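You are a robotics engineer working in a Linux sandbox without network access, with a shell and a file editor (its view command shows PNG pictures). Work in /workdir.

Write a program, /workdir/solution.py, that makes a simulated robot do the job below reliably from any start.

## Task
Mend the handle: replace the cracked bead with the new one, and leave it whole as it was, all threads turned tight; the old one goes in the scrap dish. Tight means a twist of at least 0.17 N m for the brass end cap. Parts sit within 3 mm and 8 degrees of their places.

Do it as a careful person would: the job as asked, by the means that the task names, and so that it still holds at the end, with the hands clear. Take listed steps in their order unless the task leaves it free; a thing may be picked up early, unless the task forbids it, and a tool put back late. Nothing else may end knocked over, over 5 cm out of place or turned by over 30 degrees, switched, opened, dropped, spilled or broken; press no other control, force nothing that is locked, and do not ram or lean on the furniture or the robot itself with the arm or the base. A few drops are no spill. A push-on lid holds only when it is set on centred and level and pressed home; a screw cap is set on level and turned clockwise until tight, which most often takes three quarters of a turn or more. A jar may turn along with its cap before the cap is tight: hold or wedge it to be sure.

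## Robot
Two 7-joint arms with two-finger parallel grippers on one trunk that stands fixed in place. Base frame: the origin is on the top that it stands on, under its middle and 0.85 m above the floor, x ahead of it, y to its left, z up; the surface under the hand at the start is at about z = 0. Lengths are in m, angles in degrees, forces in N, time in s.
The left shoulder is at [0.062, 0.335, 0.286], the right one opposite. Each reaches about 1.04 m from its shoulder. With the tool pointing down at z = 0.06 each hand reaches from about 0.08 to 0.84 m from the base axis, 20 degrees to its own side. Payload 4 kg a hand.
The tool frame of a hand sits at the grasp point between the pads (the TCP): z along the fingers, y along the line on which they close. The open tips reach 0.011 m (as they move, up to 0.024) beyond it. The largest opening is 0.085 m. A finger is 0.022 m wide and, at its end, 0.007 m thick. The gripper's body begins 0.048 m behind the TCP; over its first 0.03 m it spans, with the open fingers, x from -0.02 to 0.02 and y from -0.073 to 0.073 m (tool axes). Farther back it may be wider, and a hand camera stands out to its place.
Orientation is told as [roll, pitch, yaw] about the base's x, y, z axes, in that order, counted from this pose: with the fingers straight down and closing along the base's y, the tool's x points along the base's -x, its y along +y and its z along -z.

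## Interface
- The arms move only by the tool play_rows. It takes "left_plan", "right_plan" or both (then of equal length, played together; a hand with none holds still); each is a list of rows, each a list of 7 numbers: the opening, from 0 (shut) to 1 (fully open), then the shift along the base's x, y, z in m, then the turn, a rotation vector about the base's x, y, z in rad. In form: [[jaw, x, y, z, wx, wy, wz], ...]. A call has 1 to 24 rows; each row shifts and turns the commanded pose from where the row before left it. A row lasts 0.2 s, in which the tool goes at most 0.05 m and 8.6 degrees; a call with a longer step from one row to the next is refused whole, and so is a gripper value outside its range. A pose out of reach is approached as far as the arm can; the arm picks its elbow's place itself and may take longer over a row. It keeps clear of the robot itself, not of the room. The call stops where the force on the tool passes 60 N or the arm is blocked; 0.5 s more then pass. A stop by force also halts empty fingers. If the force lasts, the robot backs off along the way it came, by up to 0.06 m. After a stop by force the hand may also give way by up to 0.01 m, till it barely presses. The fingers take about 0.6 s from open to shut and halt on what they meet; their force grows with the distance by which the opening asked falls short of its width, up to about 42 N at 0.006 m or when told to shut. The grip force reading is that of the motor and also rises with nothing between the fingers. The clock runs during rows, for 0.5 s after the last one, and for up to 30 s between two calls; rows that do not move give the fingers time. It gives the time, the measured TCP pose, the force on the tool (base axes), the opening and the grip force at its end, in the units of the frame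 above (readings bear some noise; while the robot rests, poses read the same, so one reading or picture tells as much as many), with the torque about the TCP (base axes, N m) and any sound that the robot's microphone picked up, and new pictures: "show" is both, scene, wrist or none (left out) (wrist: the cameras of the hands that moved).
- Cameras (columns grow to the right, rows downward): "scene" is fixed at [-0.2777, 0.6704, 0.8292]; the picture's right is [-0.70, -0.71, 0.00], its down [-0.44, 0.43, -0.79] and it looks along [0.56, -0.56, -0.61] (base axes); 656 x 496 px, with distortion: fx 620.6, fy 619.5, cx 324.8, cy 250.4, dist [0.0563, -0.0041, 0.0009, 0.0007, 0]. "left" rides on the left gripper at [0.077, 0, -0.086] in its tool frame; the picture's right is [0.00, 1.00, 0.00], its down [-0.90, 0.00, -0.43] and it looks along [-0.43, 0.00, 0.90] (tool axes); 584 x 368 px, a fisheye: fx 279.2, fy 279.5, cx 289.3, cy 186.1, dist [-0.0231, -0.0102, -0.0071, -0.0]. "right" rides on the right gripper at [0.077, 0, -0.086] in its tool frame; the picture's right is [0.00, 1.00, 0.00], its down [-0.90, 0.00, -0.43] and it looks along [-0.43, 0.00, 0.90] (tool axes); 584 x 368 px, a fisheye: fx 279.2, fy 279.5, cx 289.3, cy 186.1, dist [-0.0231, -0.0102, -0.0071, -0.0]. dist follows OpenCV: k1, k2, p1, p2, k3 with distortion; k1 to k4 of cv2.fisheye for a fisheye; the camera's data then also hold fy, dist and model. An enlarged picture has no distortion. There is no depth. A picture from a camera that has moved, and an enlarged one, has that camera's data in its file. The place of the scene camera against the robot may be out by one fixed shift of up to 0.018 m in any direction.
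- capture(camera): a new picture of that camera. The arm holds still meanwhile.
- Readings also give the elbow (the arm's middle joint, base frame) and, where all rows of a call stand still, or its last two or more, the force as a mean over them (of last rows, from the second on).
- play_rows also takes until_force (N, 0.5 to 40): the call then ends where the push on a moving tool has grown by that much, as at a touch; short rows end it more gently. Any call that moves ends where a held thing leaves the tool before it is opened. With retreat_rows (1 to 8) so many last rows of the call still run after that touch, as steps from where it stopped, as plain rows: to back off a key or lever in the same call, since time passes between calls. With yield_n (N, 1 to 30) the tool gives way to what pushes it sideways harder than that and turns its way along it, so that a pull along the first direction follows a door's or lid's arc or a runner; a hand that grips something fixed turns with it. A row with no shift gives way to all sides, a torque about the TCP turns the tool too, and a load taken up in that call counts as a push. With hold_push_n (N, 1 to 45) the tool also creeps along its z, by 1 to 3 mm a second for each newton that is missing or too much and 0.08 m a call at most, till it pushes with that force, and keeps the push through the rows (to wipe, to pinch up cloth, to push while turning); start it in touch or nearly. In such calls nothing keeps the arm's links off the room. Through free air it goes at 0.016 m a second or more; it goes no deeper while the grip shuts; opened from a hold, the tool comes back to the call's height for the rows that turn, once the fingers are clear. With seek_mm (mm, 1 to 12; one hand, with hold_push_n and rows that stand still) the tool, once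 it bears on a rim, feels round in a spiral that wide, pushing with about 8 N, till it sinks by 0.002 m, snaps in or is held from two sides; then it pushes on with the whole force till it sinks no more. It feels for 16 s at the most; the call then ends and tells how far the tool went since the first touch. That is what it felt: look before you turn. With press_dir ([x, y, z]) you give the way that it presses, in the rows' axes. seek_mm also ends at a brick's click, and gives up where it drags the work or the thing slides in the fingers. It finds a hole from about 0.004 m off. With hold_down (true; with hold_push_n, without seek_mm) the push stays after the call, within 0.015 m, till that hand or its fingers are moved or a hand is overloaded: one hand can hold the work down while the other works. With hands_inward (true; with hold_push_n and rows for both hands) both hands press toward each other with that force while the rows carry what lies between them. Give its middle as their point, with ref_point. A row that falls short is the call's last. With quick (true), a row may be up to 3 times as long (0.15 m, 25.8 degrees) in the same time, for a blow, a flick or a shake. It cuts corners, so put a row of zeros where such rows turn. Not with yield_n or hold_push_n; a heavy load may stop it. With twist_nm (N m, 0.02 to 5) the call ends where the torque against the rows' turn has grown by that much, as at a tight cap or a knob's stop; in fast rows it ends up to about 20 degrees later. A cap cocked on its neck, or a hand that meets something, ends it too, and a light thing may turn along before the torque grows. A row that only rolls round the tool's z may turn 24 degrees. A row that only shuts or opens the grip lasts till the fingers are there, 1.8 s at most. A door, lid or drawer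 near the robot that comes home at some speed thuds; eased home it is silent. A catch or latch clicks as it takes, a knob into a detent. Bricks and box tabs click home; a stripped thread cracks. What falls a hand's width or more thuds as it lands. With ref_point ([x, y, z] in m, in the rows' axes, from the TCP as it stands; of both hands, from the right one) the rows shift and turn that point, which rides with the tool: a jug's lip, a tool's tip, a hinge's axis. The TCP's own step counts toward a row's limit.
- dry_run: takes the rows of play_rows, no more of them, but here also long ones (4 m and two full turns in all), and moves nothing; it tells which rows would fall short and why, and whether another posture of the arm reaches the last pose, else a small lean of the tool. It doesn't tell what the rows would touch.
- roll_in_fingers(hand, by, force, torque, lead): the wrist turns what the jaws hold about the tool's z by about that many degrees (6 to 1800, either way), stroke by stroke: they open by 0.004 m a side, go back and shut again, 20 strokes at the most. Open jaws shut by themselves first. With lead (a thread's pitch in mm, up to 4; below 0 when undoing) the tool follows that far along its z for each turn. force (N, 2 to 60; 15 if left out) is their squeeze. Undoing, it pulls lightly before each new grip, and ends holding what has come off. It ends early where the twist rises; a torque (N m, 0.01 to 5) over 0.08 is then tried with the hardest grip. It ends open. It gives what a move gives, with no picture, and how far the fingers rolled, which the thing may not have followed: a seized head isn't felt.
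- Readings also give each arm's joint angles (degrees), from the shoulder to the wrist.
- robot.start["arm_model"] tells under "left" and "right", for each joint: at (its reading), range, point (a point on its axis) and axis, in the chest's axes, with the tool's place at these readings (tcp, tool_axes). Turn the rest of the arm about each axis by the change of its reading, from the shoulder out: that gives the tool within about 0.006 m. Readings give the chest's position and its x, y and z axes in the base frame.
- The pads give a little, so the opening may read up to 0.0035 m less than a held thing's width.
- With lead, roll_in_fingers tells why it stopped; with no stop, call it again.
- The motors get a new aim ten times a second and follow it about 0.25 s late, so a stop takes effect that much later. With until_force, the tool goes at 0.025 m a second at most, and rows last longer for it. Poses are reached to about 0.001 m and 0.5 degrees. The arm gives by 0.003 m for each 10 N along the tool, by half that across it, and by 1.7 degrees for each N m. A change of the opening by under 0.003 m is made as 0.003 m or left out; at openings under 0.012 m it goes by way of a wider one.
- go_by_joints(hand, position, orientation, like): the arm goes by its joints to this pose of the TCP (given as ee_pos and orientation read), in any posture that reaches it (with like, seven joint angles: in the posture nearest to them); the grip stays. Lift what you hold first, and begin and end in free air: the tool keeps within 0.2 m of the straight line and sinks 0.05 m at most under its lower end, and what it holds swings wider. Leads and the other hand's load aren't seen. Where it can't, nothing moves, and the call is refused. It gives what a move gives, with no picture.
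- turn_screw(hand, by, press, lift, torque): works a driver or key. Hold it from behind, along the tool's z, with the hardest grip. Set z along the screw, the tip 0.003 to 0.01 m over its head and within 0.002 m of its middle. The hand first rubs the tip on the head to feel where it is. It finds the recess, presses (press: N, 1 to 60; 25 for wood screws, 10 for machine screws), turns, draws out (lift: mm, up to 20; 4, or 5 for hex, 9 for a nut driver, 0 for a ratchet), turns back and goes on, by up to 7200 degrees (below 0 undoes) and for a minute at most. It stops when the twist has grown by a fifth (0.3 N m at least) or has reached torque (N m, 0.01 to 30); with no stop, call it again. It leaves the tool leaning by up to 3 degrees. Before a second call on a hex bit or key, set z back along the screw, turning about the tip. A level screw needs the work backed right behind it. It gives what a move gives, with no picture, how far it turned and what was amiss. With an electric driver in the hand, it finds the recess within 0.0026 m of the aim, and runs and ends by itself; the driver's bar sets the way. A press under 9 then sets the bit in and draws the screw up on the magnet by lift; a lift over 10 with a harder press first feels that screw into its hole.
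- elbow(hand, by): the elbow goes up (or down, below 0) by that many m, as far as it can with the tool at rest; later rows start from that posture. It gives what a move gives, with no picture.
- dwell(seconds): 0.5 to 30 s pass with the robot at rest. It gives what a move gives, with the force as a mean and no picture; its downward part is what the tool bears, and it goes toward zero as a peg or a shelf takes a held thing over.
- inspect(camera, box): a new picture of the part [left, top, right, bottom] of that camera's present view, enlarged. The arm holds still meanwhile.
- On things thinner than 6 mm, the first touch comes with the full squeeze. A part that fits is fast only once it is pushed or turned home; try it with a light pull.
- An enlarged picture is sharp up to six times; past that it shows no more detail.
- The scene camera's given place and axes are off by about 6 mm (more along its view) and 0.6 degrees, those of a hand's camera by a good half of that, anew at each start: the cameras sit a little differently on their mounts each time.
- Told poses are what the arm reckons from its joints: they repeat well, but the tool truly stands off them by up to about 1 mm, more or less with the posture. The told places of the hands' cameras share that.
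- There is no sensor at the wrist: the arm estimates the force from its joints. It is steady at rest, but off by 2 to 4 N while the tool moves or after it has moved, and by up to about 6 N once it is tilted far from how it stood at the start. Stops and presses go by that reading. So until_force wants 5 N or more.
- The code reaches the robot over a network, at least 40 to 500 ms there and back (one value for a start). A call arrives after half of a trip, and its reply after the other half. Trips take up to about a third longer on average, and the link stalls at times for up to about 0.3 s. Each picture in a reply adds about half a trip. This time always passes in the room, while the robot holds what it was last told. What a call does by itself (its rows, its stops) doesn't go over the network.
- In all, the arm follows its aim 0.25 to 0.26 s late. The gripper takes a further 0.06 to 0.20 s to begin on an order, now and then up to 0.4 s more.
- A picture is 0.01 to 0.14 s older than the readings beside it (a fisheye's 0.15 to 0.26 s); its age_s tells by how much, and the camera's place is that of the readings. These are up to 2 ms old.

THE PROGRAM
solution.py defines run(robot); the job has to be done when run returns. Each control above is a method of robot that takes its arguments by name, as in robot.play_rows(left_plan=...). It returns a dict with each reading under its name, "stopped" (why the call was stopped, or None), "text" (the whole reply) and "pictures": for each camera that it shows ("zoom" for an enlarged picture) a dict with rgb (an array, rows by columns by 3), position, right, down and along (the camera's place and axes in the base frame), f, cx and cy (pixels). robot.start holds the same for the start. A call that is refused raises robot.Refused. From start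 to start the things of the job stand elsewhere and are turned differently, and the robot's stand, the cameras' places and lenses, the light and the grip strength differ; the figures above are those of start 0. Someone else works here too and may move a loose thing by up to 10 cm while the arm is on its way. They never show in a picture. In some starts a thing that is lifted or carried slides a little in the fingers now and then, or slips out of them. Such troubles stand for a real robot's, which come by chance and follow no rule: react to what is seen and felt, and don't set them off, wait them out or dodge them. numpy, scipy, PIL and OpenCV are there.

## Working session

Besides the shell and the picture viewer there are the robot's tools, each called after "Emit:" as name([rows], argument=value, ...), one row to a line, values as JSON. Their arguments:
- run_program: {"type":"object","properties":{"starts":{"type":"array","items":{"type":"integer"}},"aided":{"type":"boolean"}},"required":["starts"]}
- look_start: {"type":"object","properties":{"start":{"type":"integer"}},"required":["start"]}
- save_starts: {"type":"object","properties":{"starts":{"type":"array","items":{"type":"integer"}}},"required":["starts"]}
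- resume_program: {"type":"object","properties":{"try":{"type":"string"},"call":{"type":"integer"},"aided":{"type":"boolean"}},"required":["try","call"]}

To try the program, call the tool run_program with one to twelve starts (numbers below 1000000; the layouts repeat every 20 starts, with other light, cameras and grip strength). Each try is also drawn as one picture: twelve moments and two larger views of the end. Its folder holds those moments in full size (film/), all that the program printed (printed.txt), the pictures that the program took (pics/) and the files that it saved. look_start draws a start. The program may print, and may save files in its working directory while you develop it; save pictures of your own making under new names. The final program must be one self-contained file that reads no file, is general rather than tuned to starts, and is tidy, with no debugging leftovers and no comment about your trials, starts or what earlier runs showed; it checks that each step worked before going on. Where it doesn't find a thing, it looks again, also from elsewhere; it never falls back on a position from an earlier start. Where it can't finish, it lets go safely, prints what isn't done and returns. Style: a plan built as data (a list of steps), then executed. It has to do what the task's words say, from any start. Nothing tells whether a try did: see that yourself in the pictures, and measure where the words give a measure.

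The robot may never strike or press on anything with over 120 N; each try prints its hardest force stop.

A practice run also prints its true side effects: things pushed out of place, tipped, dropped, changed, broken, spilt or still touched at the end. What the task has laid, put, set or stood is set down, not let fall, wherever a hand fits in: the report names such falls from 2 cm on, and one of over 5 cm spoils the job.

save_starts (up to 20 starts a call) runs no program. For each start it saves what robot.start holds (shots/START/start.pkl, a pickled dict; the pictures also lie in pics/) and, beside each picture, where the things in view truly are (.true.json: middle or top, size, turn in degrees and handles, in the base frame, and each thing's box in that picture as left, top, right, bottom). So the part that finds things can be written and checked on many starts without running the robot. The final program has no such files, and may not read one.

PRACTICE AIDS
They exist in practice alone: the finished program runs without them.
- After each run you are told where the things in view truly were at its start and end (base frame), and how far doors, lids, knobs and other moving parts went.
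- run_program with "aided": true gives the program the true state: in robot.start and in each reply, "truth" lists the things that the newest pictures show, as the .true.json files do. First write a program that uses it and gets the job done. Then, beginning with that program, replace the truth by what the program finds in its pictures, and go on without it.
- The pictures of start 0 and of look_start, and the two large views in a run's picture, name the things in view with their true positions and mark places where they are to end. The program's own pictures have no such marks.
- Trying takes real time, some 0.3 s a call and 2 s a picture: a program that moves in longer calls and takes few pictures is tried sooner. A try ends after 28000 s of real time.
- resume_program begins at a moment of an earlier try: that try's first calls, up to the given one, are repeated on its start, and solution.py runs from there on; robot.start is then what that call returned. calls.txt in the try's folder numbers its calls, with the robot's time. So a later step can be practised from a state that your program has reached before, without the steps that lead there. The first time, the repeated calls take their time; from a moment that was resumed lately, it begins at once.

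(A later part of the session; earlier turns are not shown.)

View /workdir/view/sc0.png

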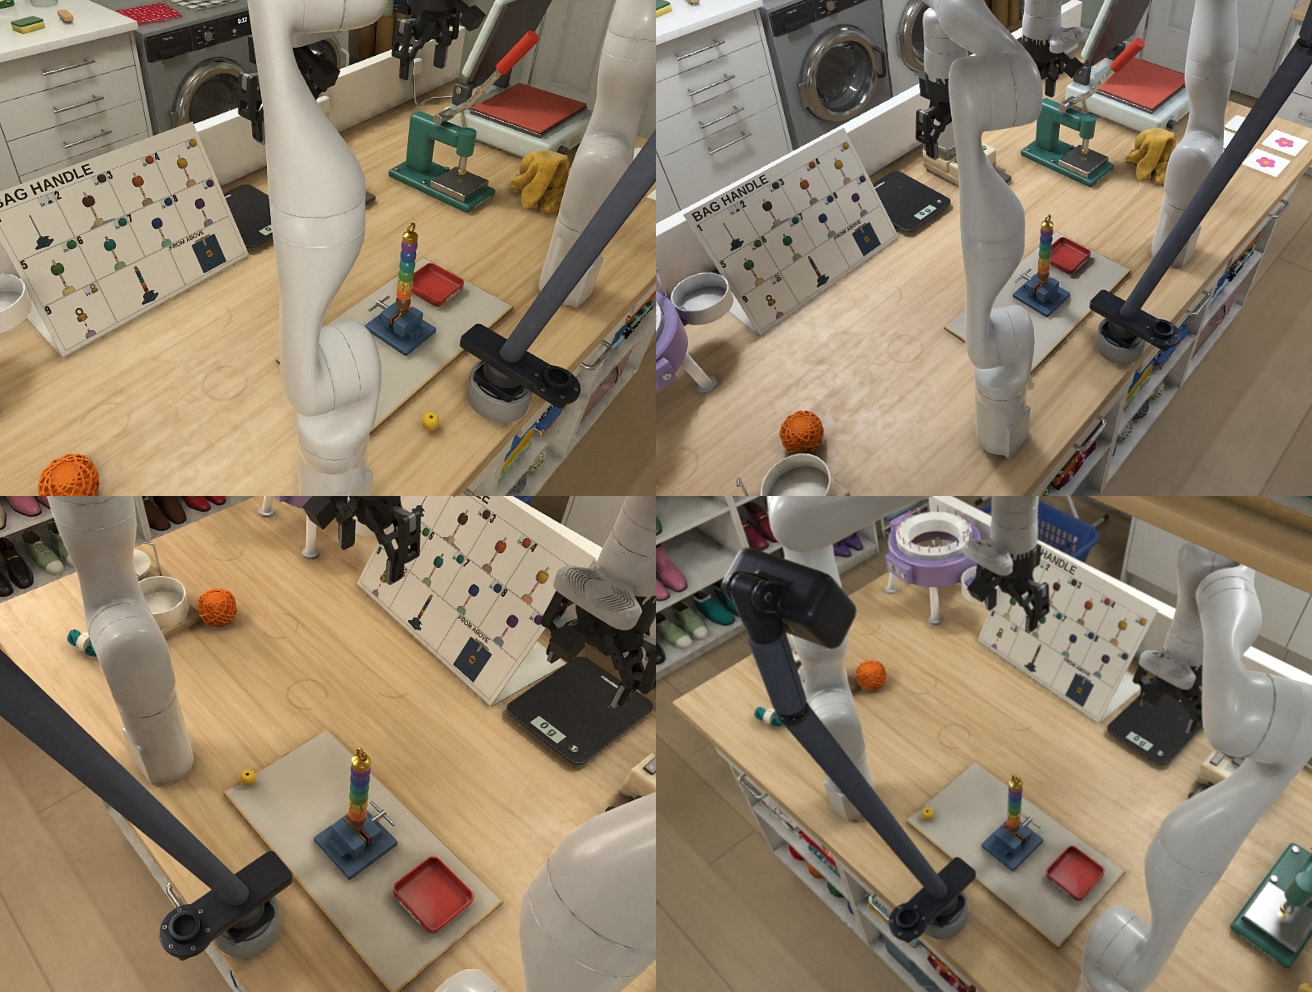

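View /workdir/view/sc16.png

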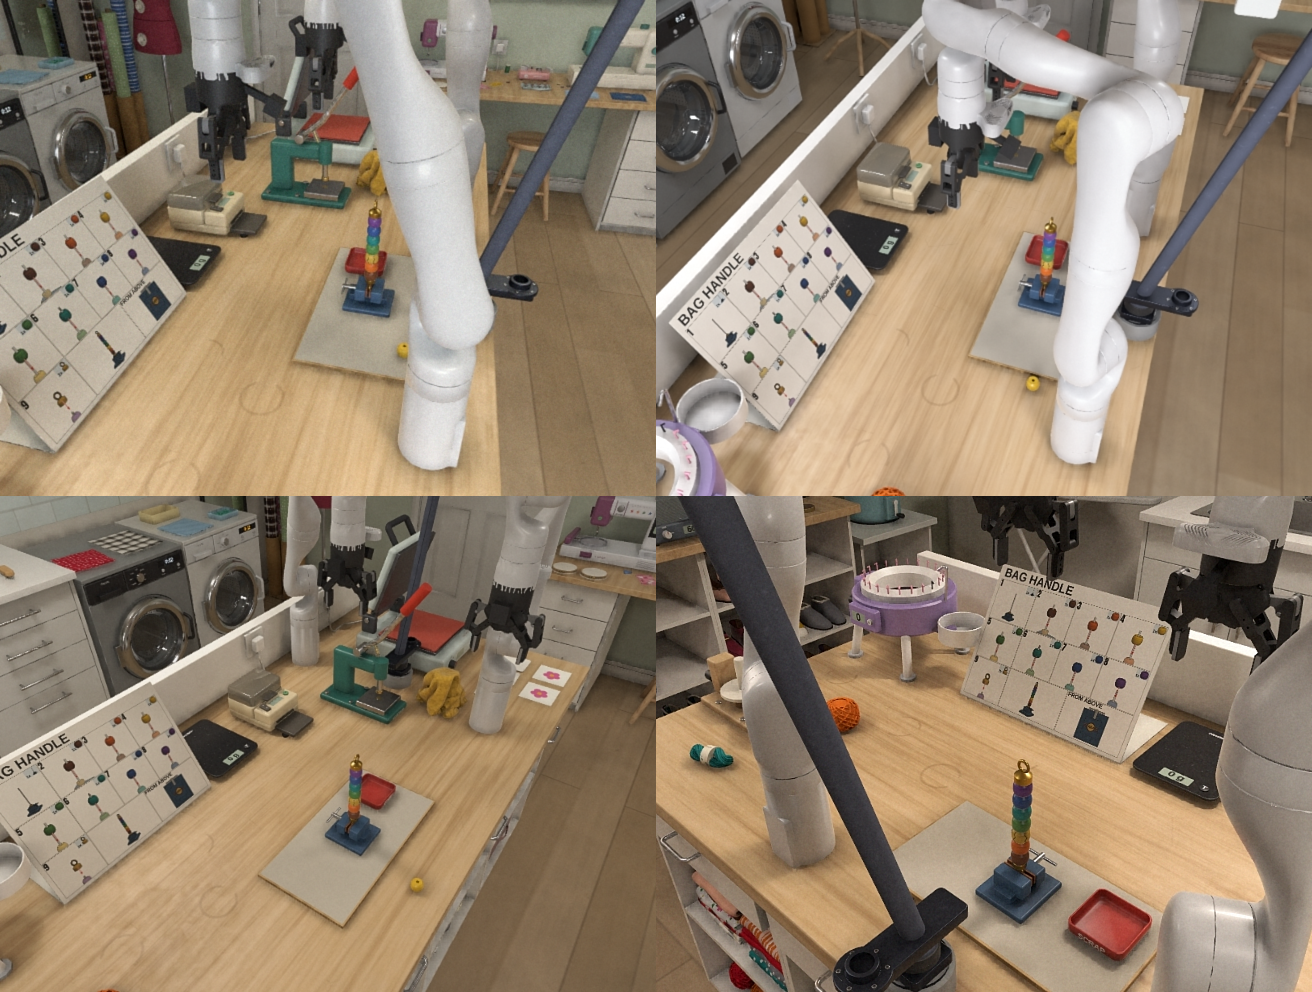

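```bash
cd /workdir; python3 -c "
import pickle, numpy as np, cv2
def sheet(ims,cols,name,sc=1):
    ims=[cv2.resize(i,None,fx=sc,fy=sc,interpolation=cv2.INTER_AREA) for i in ims]
    H=max(i.shape[0] for i in ims);W=max(i.shape[1] for i in ims)
    rows=(len(ims)+cols-1)//cols
    o=np.zeros((rows*H,cols*W,3),np.uint8)
    for j,i in enumerate(ims): o[j//cols*H:j//cols*H+i.shape[0], j%cols*W:j%cols*W+i.shape[1]]=i
    cv2.imwrite(name,o[...,::-1])
L=lambda s,c:pickle.load(open(f'shots/{s}/start.pkl','rb'))['pictures'][c]['rgb']
sheet([L(s,'scene') for s in range(4,16)],4,'view/a.png',0.7)
sheet([L(s,c) for s in (18,12,14) for c in ('left','right')],2,'view/b.png',1)
"
```

```text
(no output)
```

View /workdir/view/a.png

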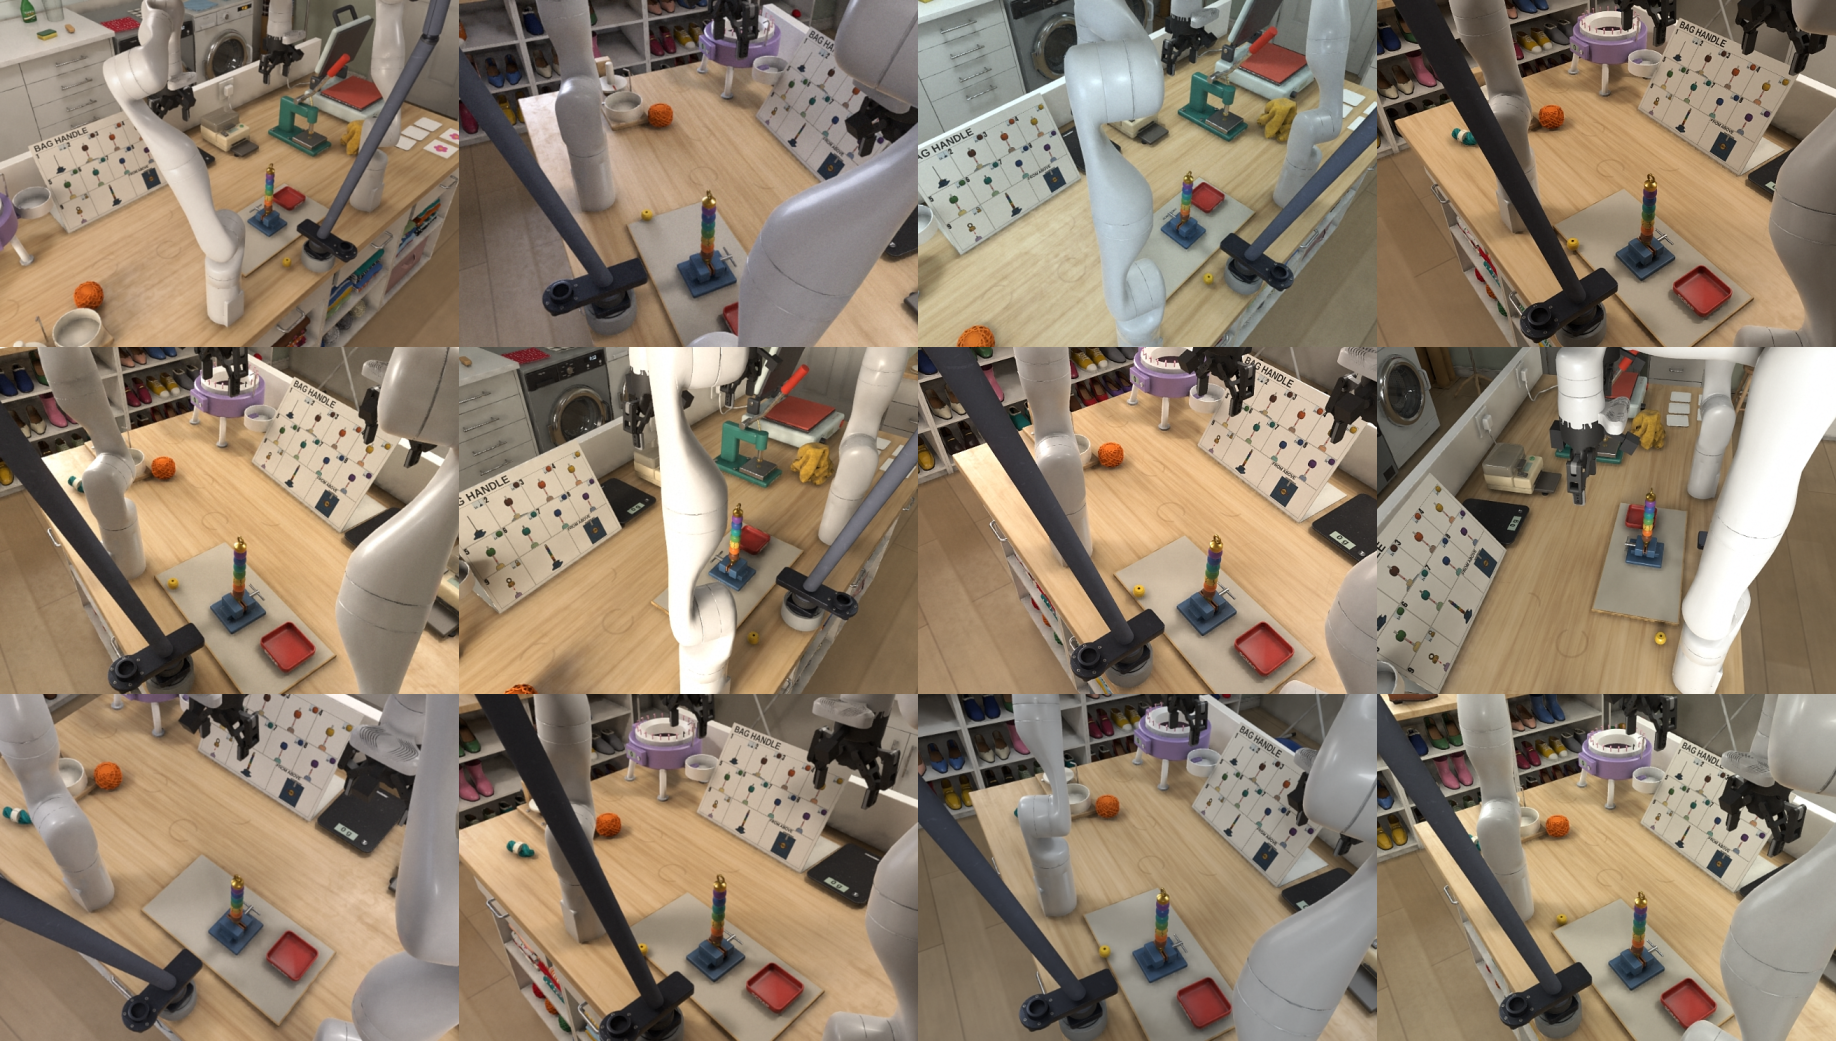

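View /workdir/view/b.png

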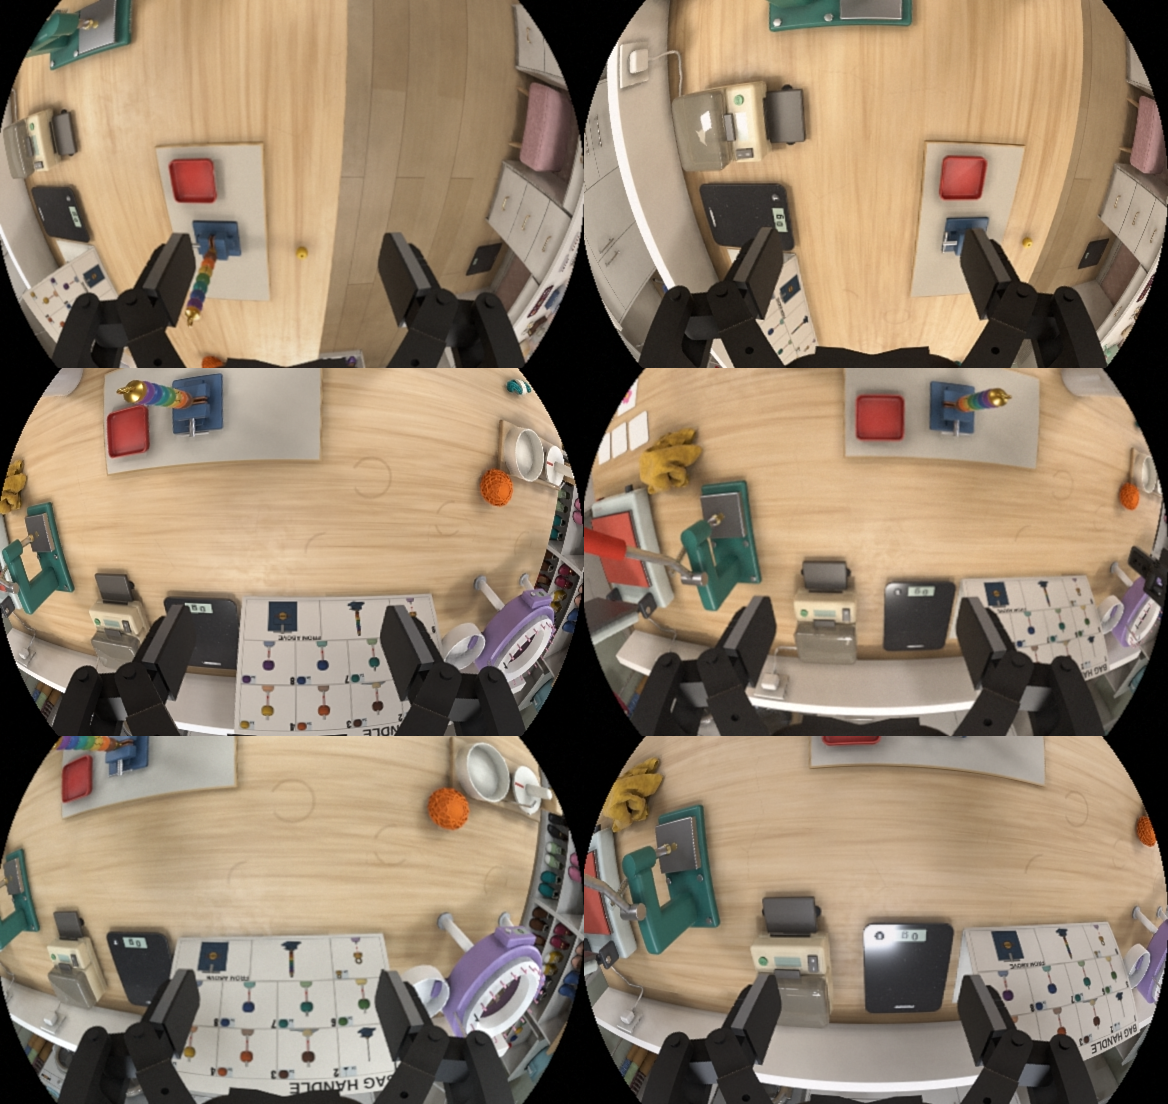

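```bash
cd /workdir; cat > solution.py <<'EOF'
import numpy as np, cv2
def save(n,p): cv2.imwrite(n,p['rgb'][...,::-1])
def run(robot):
    tr={t['name']:t for t in robot.start['truth'] if 'centre' in t} if isinstance(robot.start['truth'],list) else None
    print(type(robot.start['truth']))
    print(robot.start['truth'])
    for i,box in enumerate([[310,240,410,320],[310,300,410,380],[220,255,280,305],[380,350,490,440],[370,0,560,200]]):
        r=robot.inspect(camera='scene',box=box)
        print(r['text'], {k:(v if k!='rgb' else v.shape) for k,v in r['pictures']['zoom'].items()})
    r=robot.inspect(camera='left',box=[240,200,440,368])
    print(r['text'], {k:(v if k!='rgb' else v.shape) for k,v in r['pictures']['zoom'].items()})
    print([m for m in dir(robot) if not m.startswith('_')])
EOF
```

```text
(no output)
```

Emit:
run_program(starts=[2], aided=true)

```text
start 2: the program ran to its end; ended at 2 s after 6 calls; force stops 0; side effects: none; picture: runs/002_start2/film.png
truly, at the start (base frame, m): brown bead middle [0.208, 0.0, 0.081], turned -90.0 degrees; orange bead middle [0.208, 0.0, 0.102], turned -90.0 degrees; new bead middle [0.143, 0.201, 0.02], turned -39.0 degrees; green bead middle [0.208, 0.0, 0.144], turned -90.0 degrees; teal bead middle [0.208, 0.0, 0.165], turned -90.0 degrees; blue bead middle [0.208, 0.0, 0.186], turned -90.0 degrees; purple bead middle [0.208, 0.0, 0.207], turned -90.0 degrees; brass end cap middle [0.208, 0.0, 0.235], turned -90.0 degrees; cracked bead middle [0.208, 0.0, 0.123], turned -90.0 degrees; scrap dish top [0.238, -0.14, 0.013], turned -90.0 degrees; label printer power switch middle [0.64, -0.21, 0.073], turned to -7.0 degrees (shut -7.0, open 7.0); eyelet press lever middle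 [0.395, -0.48, 0.299], turned to -0.0 degrees (shut 0.0, open 50.0); parcel scale tare button middle [0.614, -0.095, 0.019], slid to -0.0 (shut 0.0, open 0.002); label printer print button middle [0.64, -0.305, 0.07], slid to -0.0 (shut 0.0, open 0.002); scrap dish middle [0.238, -0.14, 0.019], turned -90.0 degrees; label printer lid middle [0.716, -0.26, 0.095], turned to -0.0 degrees (shut 0.0, open 100.0)
truly, at the end (base frame, m): brown bead middle [0.208, 0.0, 0.081], turned -90.0 degrees; orange bead middle [0.208, 0.0, 0.102], turned -90.0 degrees; new bead middle [0.143, 0.201, 0.02], turned -39.0 degrees; green bead middle [0.208, 0.0, 0.144], turned -90.0 degrees; teal bead middle [0.208, 0.0, 0.165], turned -90.0 degrees; blue bead middle [0.208, 0.0, 0.186], turned -90.0 degrees; purple bead middle [0.208, 0.0, 0.207], turned -90.0 degrees; brass end cap middle [0.208, 0.0, 0.235], turned -90.0 degrees; cracked bead middle [0.208, 0.0, 0.123], turned -90.0 degrees; scrap dish top [0.238, -0.14, 0.013], turned -90.0 degrees; label printer power switch middle [0.64, -0.21, 0.073], turned to -7.0 degrees (shut -7.0, open 7.0); eyelet press lever middle [0.395, -0.48, 0.299], turned to -0.0 degrees (shut 0.0, open 50.0); parcel scale tare button middle [0.614, -0.095, 0.019], slid to -0.0 (shut 0.0, open 0.002); label printer print button middle [0.64, -0.305, 0.07], slid to -0.0 (shut 0.0, open 0.002); scrap dish middle [0.238, -0.14, 0.019], turned -90.0 degrees; label printer lid middle [0.716, -0.26, 0.095], turned to -0.0 degrees (shut 0.0, open 100.0)
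truly, parts that move: label printer power switch turns from -7 (shut) to 7 (open) degrees: -7 at the start, -7 to -7 on the way, -7 at the end; eyelet press lever turns from 0 (shut) to 50 (open) degrees: -0 at the start, -0 to -0 on the way, -0 at the end; parcel scale tare button slides from 0 (shut) to 2 (open) mm: -0 at the start, -0 to -0 on the way, -0 at the end; label printer print button slides from 0 (shut) to 2 (open) mm: -0 at the start, -0 to -0 on the way, -0 at the end; label printer lid turns from 0 (shut) to 100 (open) degrees: -0 at the start, -0 to -0 on the way, -0 at the end
21]], 'moves': 'slides', 'axis': [0.0, 0.0, -1.0], 'now': -0.0, 'shut_open': [0.0, 0.002]}, {'name': 'label printer print button', 'centre': [0.64, -0.305, 0.07], 'handles': [[0.64, -0.305, 0.073]], 'moves': 'slides', 'axis': [0.0, 0.0, -1.0], 'now': -0.0, 'shut_open': [0.0, 0.002]}, {'name': 'scrap dish', 'centre': [0.238, -0.14, 0.019], 'size': [0.09, 0.09, 0.02], 'yaw': -90.0, 'tilt': 0, 'foot_top_z': [0.009, 0.029]}, {'name': 'label printer lid', 'centre': [0.716, -0.26, 0.095], 'handles': [[0.659, -0.26, 0.076]], 'moves': 'turns', 'axis': [0.0, 1.0, 0.0], 'pivot': [0.772, -0.26, 0.069], 'now': -0.0, 'shut_open': [0.0, 100.0]}]
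6.27 times; it has an f, cx and cy of its own {'position': array([-0.1469, -0.3679,  0.9469]), 'right': array([ 0.786 , -0.6182,  0.    ]), 'down': array([-0.4909, -0.6242, -0.6078]), 'along': array([ 0.3758,  0.4778, -0.7941]), 'f': 4159.7, 'cx': 107.6, 'cy': 65.0, 'age_s': 0.126, 'rgb': (502, 656, 3)}
6.28 times; it has an f, cx and cy of its own {'position': array([-0.1469, -0.3679,  0.9469]), 'right': array([ 0.786 , -0.6182,  0.    ]), 'down': array([-0.4909, -0.6242, -0.6078]), 'along': array([ 0.3758,  0.4778, -0.7941]), 'f': 4168.2, 'cx': 107.4, 'cy': -311.6, 'age_s': 0.121, 'rgb': (502, 656, 3)}
10.02 times; it has an f, cx and cy of its own {'position': array([-0.1469, -0.3679,  0.9469]), 'right': array([ 0.786 , -0.6182,  0.    ]), 'down': array([-0.4909, -0.6242, -0.6078]), 'along': array([ 0.3758,  0.4778, -0.7941]), 'f': 6647.5, 'cx': 1076.4, 'cy': -46.1, 'age_s': 0.112, 'rgb': (502, 656, 3)}
5.60 times; it has an f, cx and cy of its own {'position': array([-0.1469, -0.3679,  0.9469]), 'right': array([ 0.786 , -0.6182,  0.    ]), 'down': array([-0.4909, -0.6242, -0.6078]), 'along': array([ 0.3758,  0.4778, -0.7941]), 'f': 3715.0, 'cx': -285.5, 'cy': -555.4, 'age_s': 0.113, 'rgb': (502, 656, 3)}
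2.52 times; it has an f, cx and cy of its own {'position': array([-0.1469, -0.3679,  0.9469]), 'right': array([ 0.786 , -0.6182,  0.    ]), 'down': array([-0.4909, -0.6242, -0.6078]), 'along': array([ 0.3758,  0.4778, -0.7941]), 'f': 1674.0, 'cx': -22.9, 'cy': 628.1, 'age_s': 0.105, 'rgb': (502, 656, 3)}
2.16 times; it has an f, cx and cy of its own {'position': array([0.2663, 0.1549, 0.4813]), 'right': array([-0.0013,  1.    ,  0.0016]), 'down': array([9.027e-01, 5.000e-04, 4.303e-01]), 'along': array([ 0.4303,  0.002 , -0.9027]), 'f': 603.6, 'cx': 128.7, 'cy': 2.4, 'age_s': 0.21, 'rgb': (584, 584, 3)}
['Refused', 'start']
```

```bash
cd /workdir; ls -R runs/002_start2 | head -50; cat runs/002_start2/calls.txt; cat > tools.py <<'EOF'
import pickle, numpy as np, cv2, json, glob, os
def sheet(ims,cols,name,sc=1):
    ims=[cv2.imread(i)[...,::-1] if isinstance(i,str) else i for i in ims]
    if sc!=1: ims=[cv2.resize(i,None,fx=sc,fy=sc,interpolation=cv2.INTER_AREA if sc<1 else cv2.INTER_CUBIC) for i in ims]
    H=max(i.shape[0] for i in ims);W=max(i.shape[1] for i in ims)
    rows=(len(ims)+cols-1)//cols
    o=np.zeros((rows*H,cols*W,3),np.uint8)
    for j,i in enumerate(ims): o[j//cols*H:j//cols*H+i.shape[0], j%cols*W:j%cols*W+i.shape[1]]=i
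    cv2.imwrite(name,o[...,::-1])
def start(s): return pickle.load(open(f'/workdir/shots/{s}/start.pkl','rb'))
def loadpic(png):
    p=json.load(open(png[:-4]+'.json'))
    p={k:(np.array(v) if isinstance(v,list) else v) for k,v in p.items()}
    p['rgb']=np.ascontiguousarray(cv2.imread(png)[...,::-1]); return p
if __name__=='__main__':
    import sys
    sheet(sys.argv[4:],int(sys.argv[2]),sys.argv[1],float(sys.argv[3]))
EOF
python3 tools.py view/a.png 3 1 runs/002_start2/pics/*zoom*.png
```

```text
runs/002_start2:
calls.txt
film
film.png
pics
printed.txt
solution.py

runs/002_start2/film:
00_0s.png
01_0s.png
02_0s.png
03_0s.png
04_0s.png
05_0s.png
06_2s.png
07_2s.png
08_2s.png
09_2s.png
10_2s.png
11_2s.png

runs/002_start2/pics:
000_left.json
000_left.png
000_right.json
000_right.png
000_scene.json
000_scene.png
001_zoom.json
001_zoom.png
002_zoom.json
002_zoom.png
003_zoom.json
003_zoom.png
004_zoom.json
004_zoom.png
005_zoom.json
005_zoom.png
006_zoom.json
006_zoom.png
1 0.2 s inspect
2 0.5 s inspect
3 0.9 s inspect
4 1.3 s inspect
5 1.7 s inspect
6 2.1 s inspect
```

View /workdir/view/a.png

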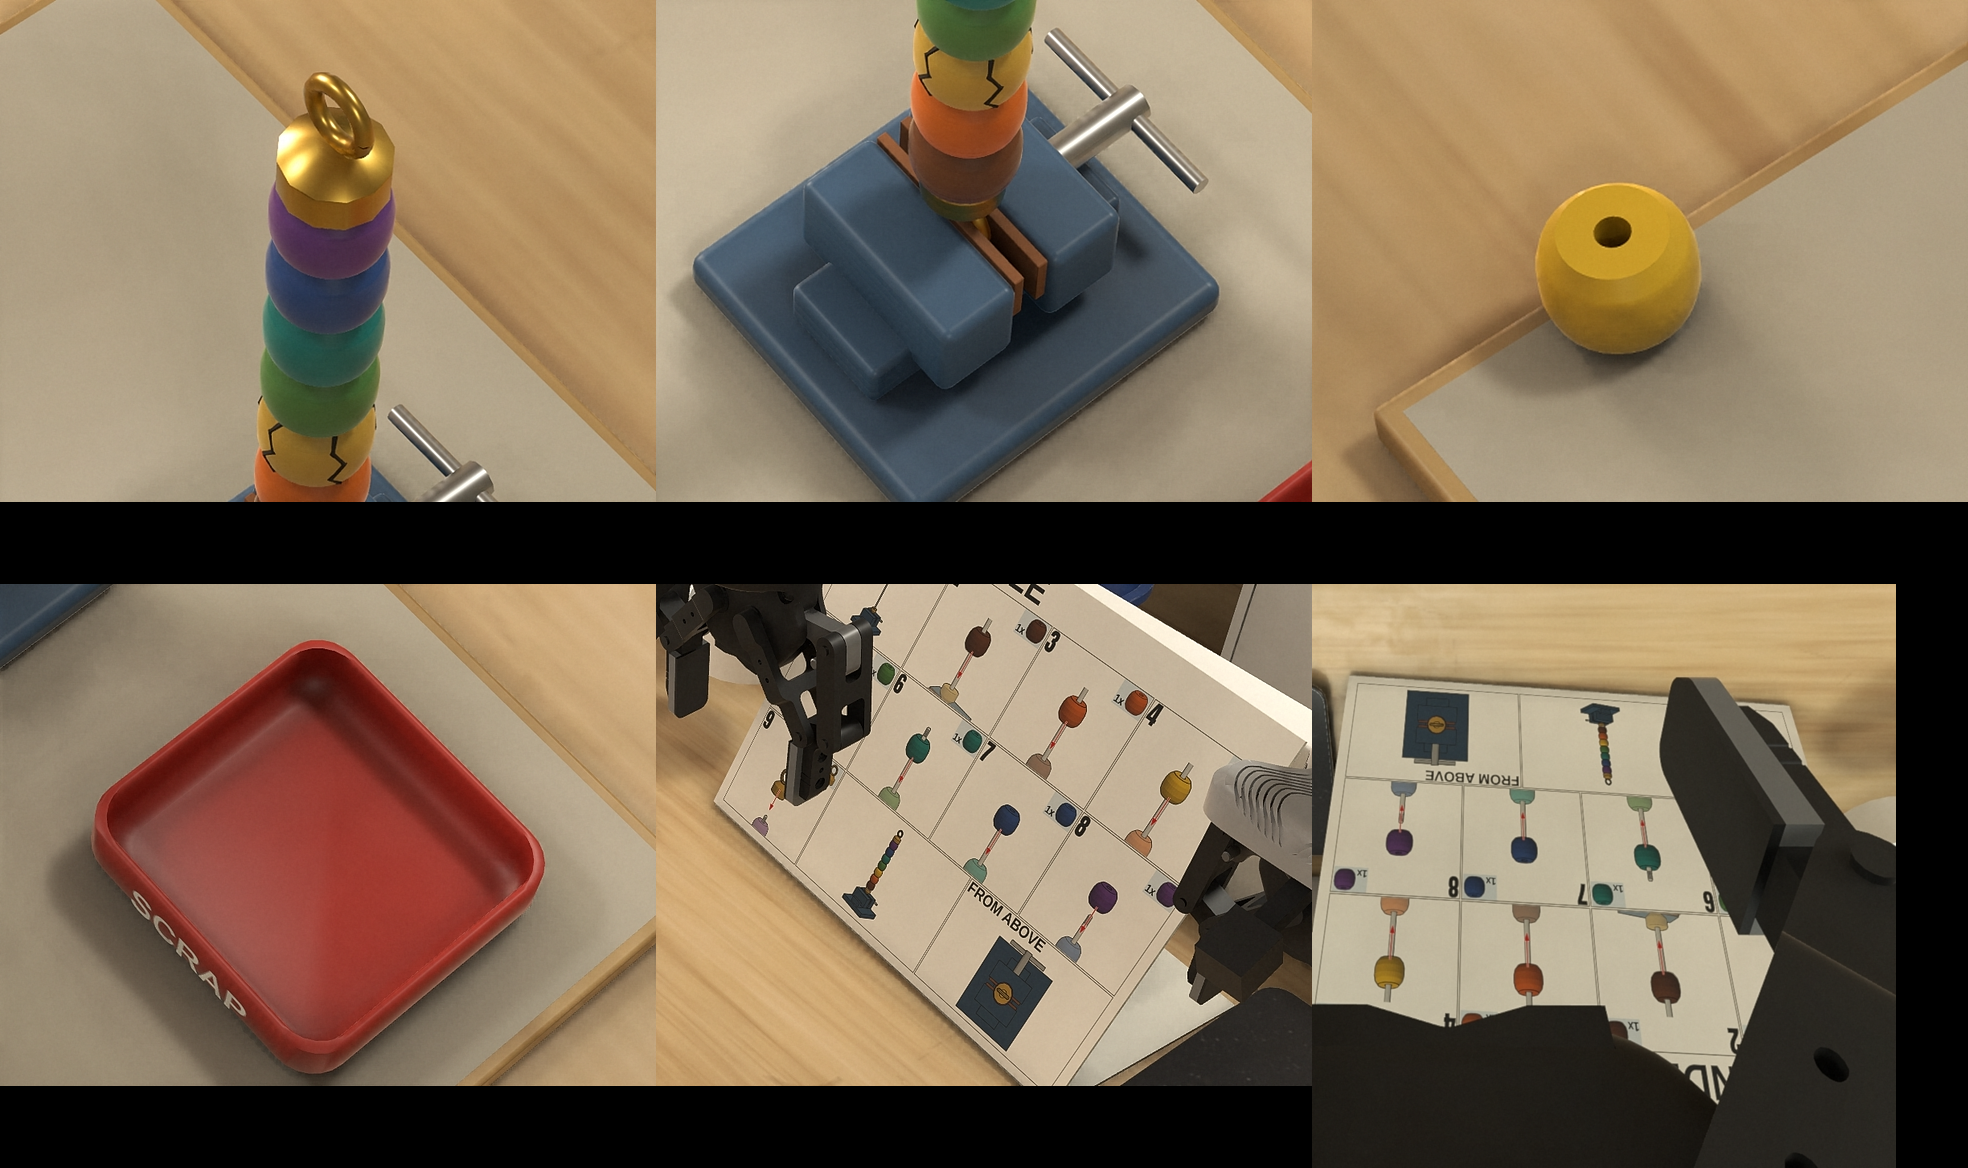

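```bash
cd /workdir; mkdir -p exp; cat > exp/base.py <<'EOF'
import numpy as np, cv2
from scipy.spatial.transform import Rotation as Rot
R0=np.diag([-1.,1,-1])
def ori2R(o): return Rot.from_euler('xyz',o,degrees=True).as_matrix()@R0
def R2ori(R): return Rot.from_matrix(R@R0).as_euler('xyz',degrees=True)
def toolR(az,tilt):
    """fingers lean by tilt from straight down, pointing toward azimuth az; camera on the upper side"""
    return Rot.from_euler('z',az,degrees=True).as_matrix()@Rot.from_euler('y',-tilt,degrees=True).as_matrix()@np.diag([1.,-1,-1])
def project(p,X):
    X=np.asarray(X,float); d=X-p['position']
    c=np.stack([d@p['right'],d@p['down'],d@p['along']],-1)
    m=p.get('model'); k=p.get('dist')
    if m=='fisheye':
        r=np.hypot(c[...,0],c[...,1])+1e-12; th=np.arctan2(r,c[...,2]); t2=th*th
        s=th*(1+t2*(k[0]+t2*(k[1]+t2*(k[2]+t2*k[3]))))/r
        x,y=c[...,0]*s,c[...,1]*s
    else:
        x,y=c[...,0]/c[...,2],c[...,1]/c[...,2]
        if m=='radial':
            r2=x*x+y*y; s=1+r2*(k[0]+r2*(k[1]+r2*k[4]))
            x,y=x*s+2*k[2]*x*y+k[3]*(r2+2*x*x), y*s+k[2]*(r2+2*y*y)+2*k[3]*x*y
    return np.stack([p['cx']+p['f']*x,p['cy']+p.get('fy',p['f'])*y],-1)
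class B:
    def __init__(s,robot):
        s.r=robot; s.last=dict(robot.start); s.jaw={'left':1.,'right':1.}; s.pics=dict(robot.start['pictures'])
    def note(s,r):
        s.last.update({k:v for k,v in r.items() if k!='pictures'}); s.pics.update({k:v for k,v in r.get('pictures',{}).items() if k!='zoom'}); return r
    def pos(s,h): return np.array(s.last[h+'_ee_pos'],float)
    def R(s,h): return ori2R(s.last[h+'_orientation'])
    def brief(s,h,tag=''):
        L=s.last; print(tag,'t',L['t'],'pos',L[h+'_ee_pos'],'ori',L[h+'_orientation'],'F',L[h+'_force'],'T',L[h+'_torque'],'op',L[h+'_opening'],L[h+'_grip_force'],'q',L[h+'_joint angles'],'stop',L['stopped'])
    def rows(s,h,p=None,R=None,jaw=None,step=0.04,deg=8):
        if jaw is not None: s.jaw[h]=jaw
        d=np.zeros(3) if p is None else np.asarray(p)-s.pos(h)
        w=np.zeros(3) if R is None else Rot.from_matrix(R@s.R(h).T).as_rotvec()
        n=int(max(1,np.ceil(np.linalg.norm(d)/step),np.ceil(np.degrees(np.linalg.norm(w))/deg)))
        return [[s.jaw[h],*map(float,d/n),*map(float,w/n)]]*n
    def play(s,h,rows,**k):
        for i in range(0,len(rows),24):
            r=s.note(s.r.play_rows(**{h+'_plan':rows[i:i+24]},**k))
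            if r['stopped']: break
        return r
    def move(s,h,p=None,R=None,jaw=None,step=0.04,deg=8,**k):
        return s.play(h,s.rows(h,p,R,jaw,step,deg),**k)
    def grip(s,h,jaw):
        s.jaw[h]=jaw; return s.play(h,[[jaw,0,0,0,0,0,0]])
    def cam(s,c):
        if c=='scene': return s.pics[c]
        if not hasattr(s,'mount'):
            s.mount={}
        st=s.r.start; p=st['pictures'].get(c)
        if p is None:
            st=s.note(s.r.capture(camera=c)); p=st['pictures'][c]; st=s.last
        if c not in s.mount:
            R=ori2R(st[c+'_orientation']); s.mount[c]=(dict(p),R,np.array(st[c+'_ee_pos']))
        p,R,t=s.mount[c]; D=s.R(c)@R.T
        q=dict(p); q['position']=s.pos(c)+D@(p['position']-t)
        for k in('right','down','along'): q[k]=D@p[k]
        return q
    def zoom(s,c,X,half):
        p=s.cam(c); X=np.asarray(X,float); u=project(p,X); r=half*p['f']/np.linalg.norm(X-p['position'])
        H,W=p['rgb'].shape[:2]
        box=[max(0,u[0]-r),max(0,u[1]-r),min(W,u[0]+r),min(H,u[1]+r)]
        return s.note(s.r.inspect(camera=c,box=[int(round(b)) for b in box]))['pictures']['zoom']
    def truth(s):
        return {t['name']:t for t in s.last['truth'] if 'centre' in t}
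def extra(r):
    keys=('t:','left_','right_','chest')
    return ' | '.join(l for l in r['text'].split('\n') if not l.startswith(keys))
EOF
cat > exp/e1.py <<'EOF'
def run(robot):
    b=B(robot); T=b.truth(); c=np.array(T['brass end cap']['centre'])
    h='right'
    b.move('left',[0.40,0.30,0.35]); b.brief('left')
    b.move(h,[0.3,-0.05,0.40],toolR(180,0)); b.brief(h)
    b.move(h,[c[0],c[1],0.29],toolR(180,0),jaw=0.55,show='both'); b.brief(h)
    b.zoom(h,c,0.03)
    b.move(h,[c[0],c[1],0.236]); b.brief(h)
    b.zoom(h,c,0.03)
    b.zoom('scene',c,0.03)
    b.zoom('scene',c+[0,0,0.06],0.12)
    r=b.move('left',[0.36,0.12,0.24],toolR(-140,75),show='wrist'); b.brief('left'); print(extra(r))
    b.zoom('left',c,0.03)
    b.zoom('left',c+[0,0,0.06],0.12)
    r=b.grip(h,0); b.brief(h);print(extra(r))
    b.zoom('left',c,0.03)
    b.zoom(h,c,0.03)
EOF
cat exp/base.py exp/e1.py > solution.py
```

```text
(no output)
```

Emit:
run_program(starts=[2], aided=true)

```text
start 2: the program ran to its end; ended at 16 s after 14 calls; force stops 0; side effects: bead purple is still touched; handle end is still touched; picture: runs/003_start2/film.png
truly, at the start (base frame, m): brown bead middle [0.208, 0.0, 0.081], turned -90.0 degrees; orange bead middle [0.208, 0.0, 0.102], turned -90.0 degrees; new bead middle [0.143, 0.201, 0.02], turned -39.0 degrees; green bead middle [0.208, 0.0, 0.144], turned -90.0 degrees; teal bead middle [0.208, 0.0, 0.165], turned -90.0 degrees; blue bead middle [0.208, 0.0, 0.186], turned -90.0 degrees; purple bead middle [0.208, 0.0, 0.207], turned -90.0 degrees; brass end cap middle [0.208, 0.0, 0.235], turned -90.0 degrees; cracked bead middle [0.208, 0.0, 0.123], turned -90.0 degrees; scrap dish top [0.238, -0.14, 0.013], turned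 -90.0 degrees; label printer power switch middle [0.64, -0.21, 0.073], turned to -7.0 degrees (shut -7.0, open 7.0); eyelet press lever middle [0.395, -0.48, 0.299], turned to -0.0 degrees (shut 0.0, open 50.0); parcel scale tare button middle [0.614, -0.095, 0.019], slid to -0.0 (shut 0.0, open 0.002); label printer print button middle [0.64, -0.305, 0.07], slid to -0.0 (shut 0.0, open 0.002); scrap dish middle [0.238, -0.14, 0.019], turned -90.0 degrees; label printer lid middle [0.716, -0.26, 0.095], turned to -0.0 degrees (shut 0.0, open 100.0)
truly, at the end (base frame, m): brown bead middle [0.208, 0.0, 0.081], turned -90.0 degrees; orange bead middle [0.208, 0.0, 0.102], turned -90.0 degrees; new bead middle [0.143, 0.201, 0.02], turned -39.0 degrees; green bead middle [0.208, 0.0, 0.144], turned -90.0 degrees; teal bead middle [0.208, 0.0, 0.165], turned -90.0 degrees; blue bead middle [0.208, 0.0, 0.186], turned -90.0 degrees; purple bead middle [0.208, 0.0, 0.207], turned -90.0 degrees; brass end cap middle [0.208, 0.0, 0.235], turned -90.0 degrees; cracked bead middle [0.208, 0.0, 0.123], turned -90.0 degrees; scrap dish top [0.238, -0.14, 0.013], turned -90.0 degrees; handle vice middle [0.212, 0.0, 0.119], turned -90.0 degrees; mending board middle [0.208, 0.0, 0.005], turned -90.0 degrees; scrap dish middle [0.238, -0.14, 0.019], turned -90.0 degrees; bag handle leaflet middle [0.7, 0.268, 0.133], turned -94.0 degrees; parcel scale tare button middle [0.614, -0.095, 0.019], slid to -0.0 (shut 0.0, open 0.002); work table second drawer middle [0.125, 0.145, -0.146], slid to 0.0 (shut 0.0, open 0.296)
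truly, parts that move: label printer power switch turns from -7 (shut) to 7 (open) degrees: -7 at the start, -7 to -7 on the way, -7 at the end; eyelet press lever turns from 0 (shut) to 50 (open) degrees: -0 at the start, -0 to -0 on the way, -0 at the end; parcel scale tare button slides from 0 (shut) to 2 (open) mm: -0 at the start, -0 to -0 on the way, -0 at the end; label printer print button slides from 0 (shut) to 2 (open) mm: -0 at the start, -0 to -0 on the way, -0 at the end; label printer lid turns from 0 (shut) to 100 (open) degrees: -0 at the start, -0 to -0 on the way, -0 at the end; work table second drawer slides from 0 (shut) to 296 (open) mm: 0 at the start, 0 to 0 on the way, 0 at the end
 t 2.4 pos [0.4, 0.2989, 0.3497] ori [0.0, -0.1, 0.0] F [0.5, 0.3, -2.2] T [0.02, 0.06, 0.08] op 0.0851 0.1 q [-3.3, 4.4, -9.1, 94.1, 0.7, 81.5, 174.1] stop None
 t 4.3 pos [0.2998, -0.0501, 0.4001] ori [0.0, -0.1, 0.0] F [-0.1, -0.3, 0.7] T [0.09, -0.14, -0.25] op 0.0851 0.0 q [17.1, 10.4, -40.0, 80.5, 6.8, 91.5, 123.6] stop None
 t 6.0 pos [0.2071, -0.0005, 0.2896] ori [0.0, -0.1, 0.0] F [-0.3, -0.8, -0.7] T [0.24, 0.08, -0.18] op 0.0471 0.0 q [29.7, 12.9, -44.2, 99.2, 9.5, 71.7, 103.9] stop None
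 t 7.8 pos [0.2084, 0.0006, 0.2358] ori [-0.1, 0.0, 0.0] F [-1.0, -2.1, -0.1] T [0.31, -0.08, -0.3] op 0.0471 0.1 q [31.5, 16.8, -43.1, 105.8, 12.9, 62.4, 100.5] stop None
 t 12.8 pos [0.3595, 0.121, 0.2397] ori [0.6, 74.9, 40.3] F [-2.6, -0.9, -2.1] T [-0.26, 0.01, 0.31] op 0.0851 0.2 q [-3.7, 50.6, -9.3, 88.5, -38.6, 102.7, 148.3] stop None
left joints allow a turn about the tool's z of: [130.0, -340.0]
 t 15.0 pos [0.2085, 0.0002, 0.2363] ori [0.0, 0.0, 0.0] F [-1.1, -3.3, 0.5] T [0.25, -0.05, -0.26] op 0.0248 34.9 q [31.4, 16.7, -43.2, 105.9, 12.8, 62.4, 100.6] stop None
right joints allow a turn about the tool's z of: [290.0, -130.0]
```

```bash
cd /workdir; ls runs/003_start2/pics/*.png | xargs -n1 basename | tr '\n' ' '; python3 tools.py view/a.png 4 0.75 $(ls runs/003_start2/pics/*.png | grep -v 000_)
```

```text
000_left.png 000_right.png 000_scene.png 003_right.png 003_scene.png 004_zoom.png 006_zoom.png 007_zoom.png 008_zoom.png 009_left.png 011_zoom.png 012_zoom.png 014_zoom.png 015_zoom.png 
```

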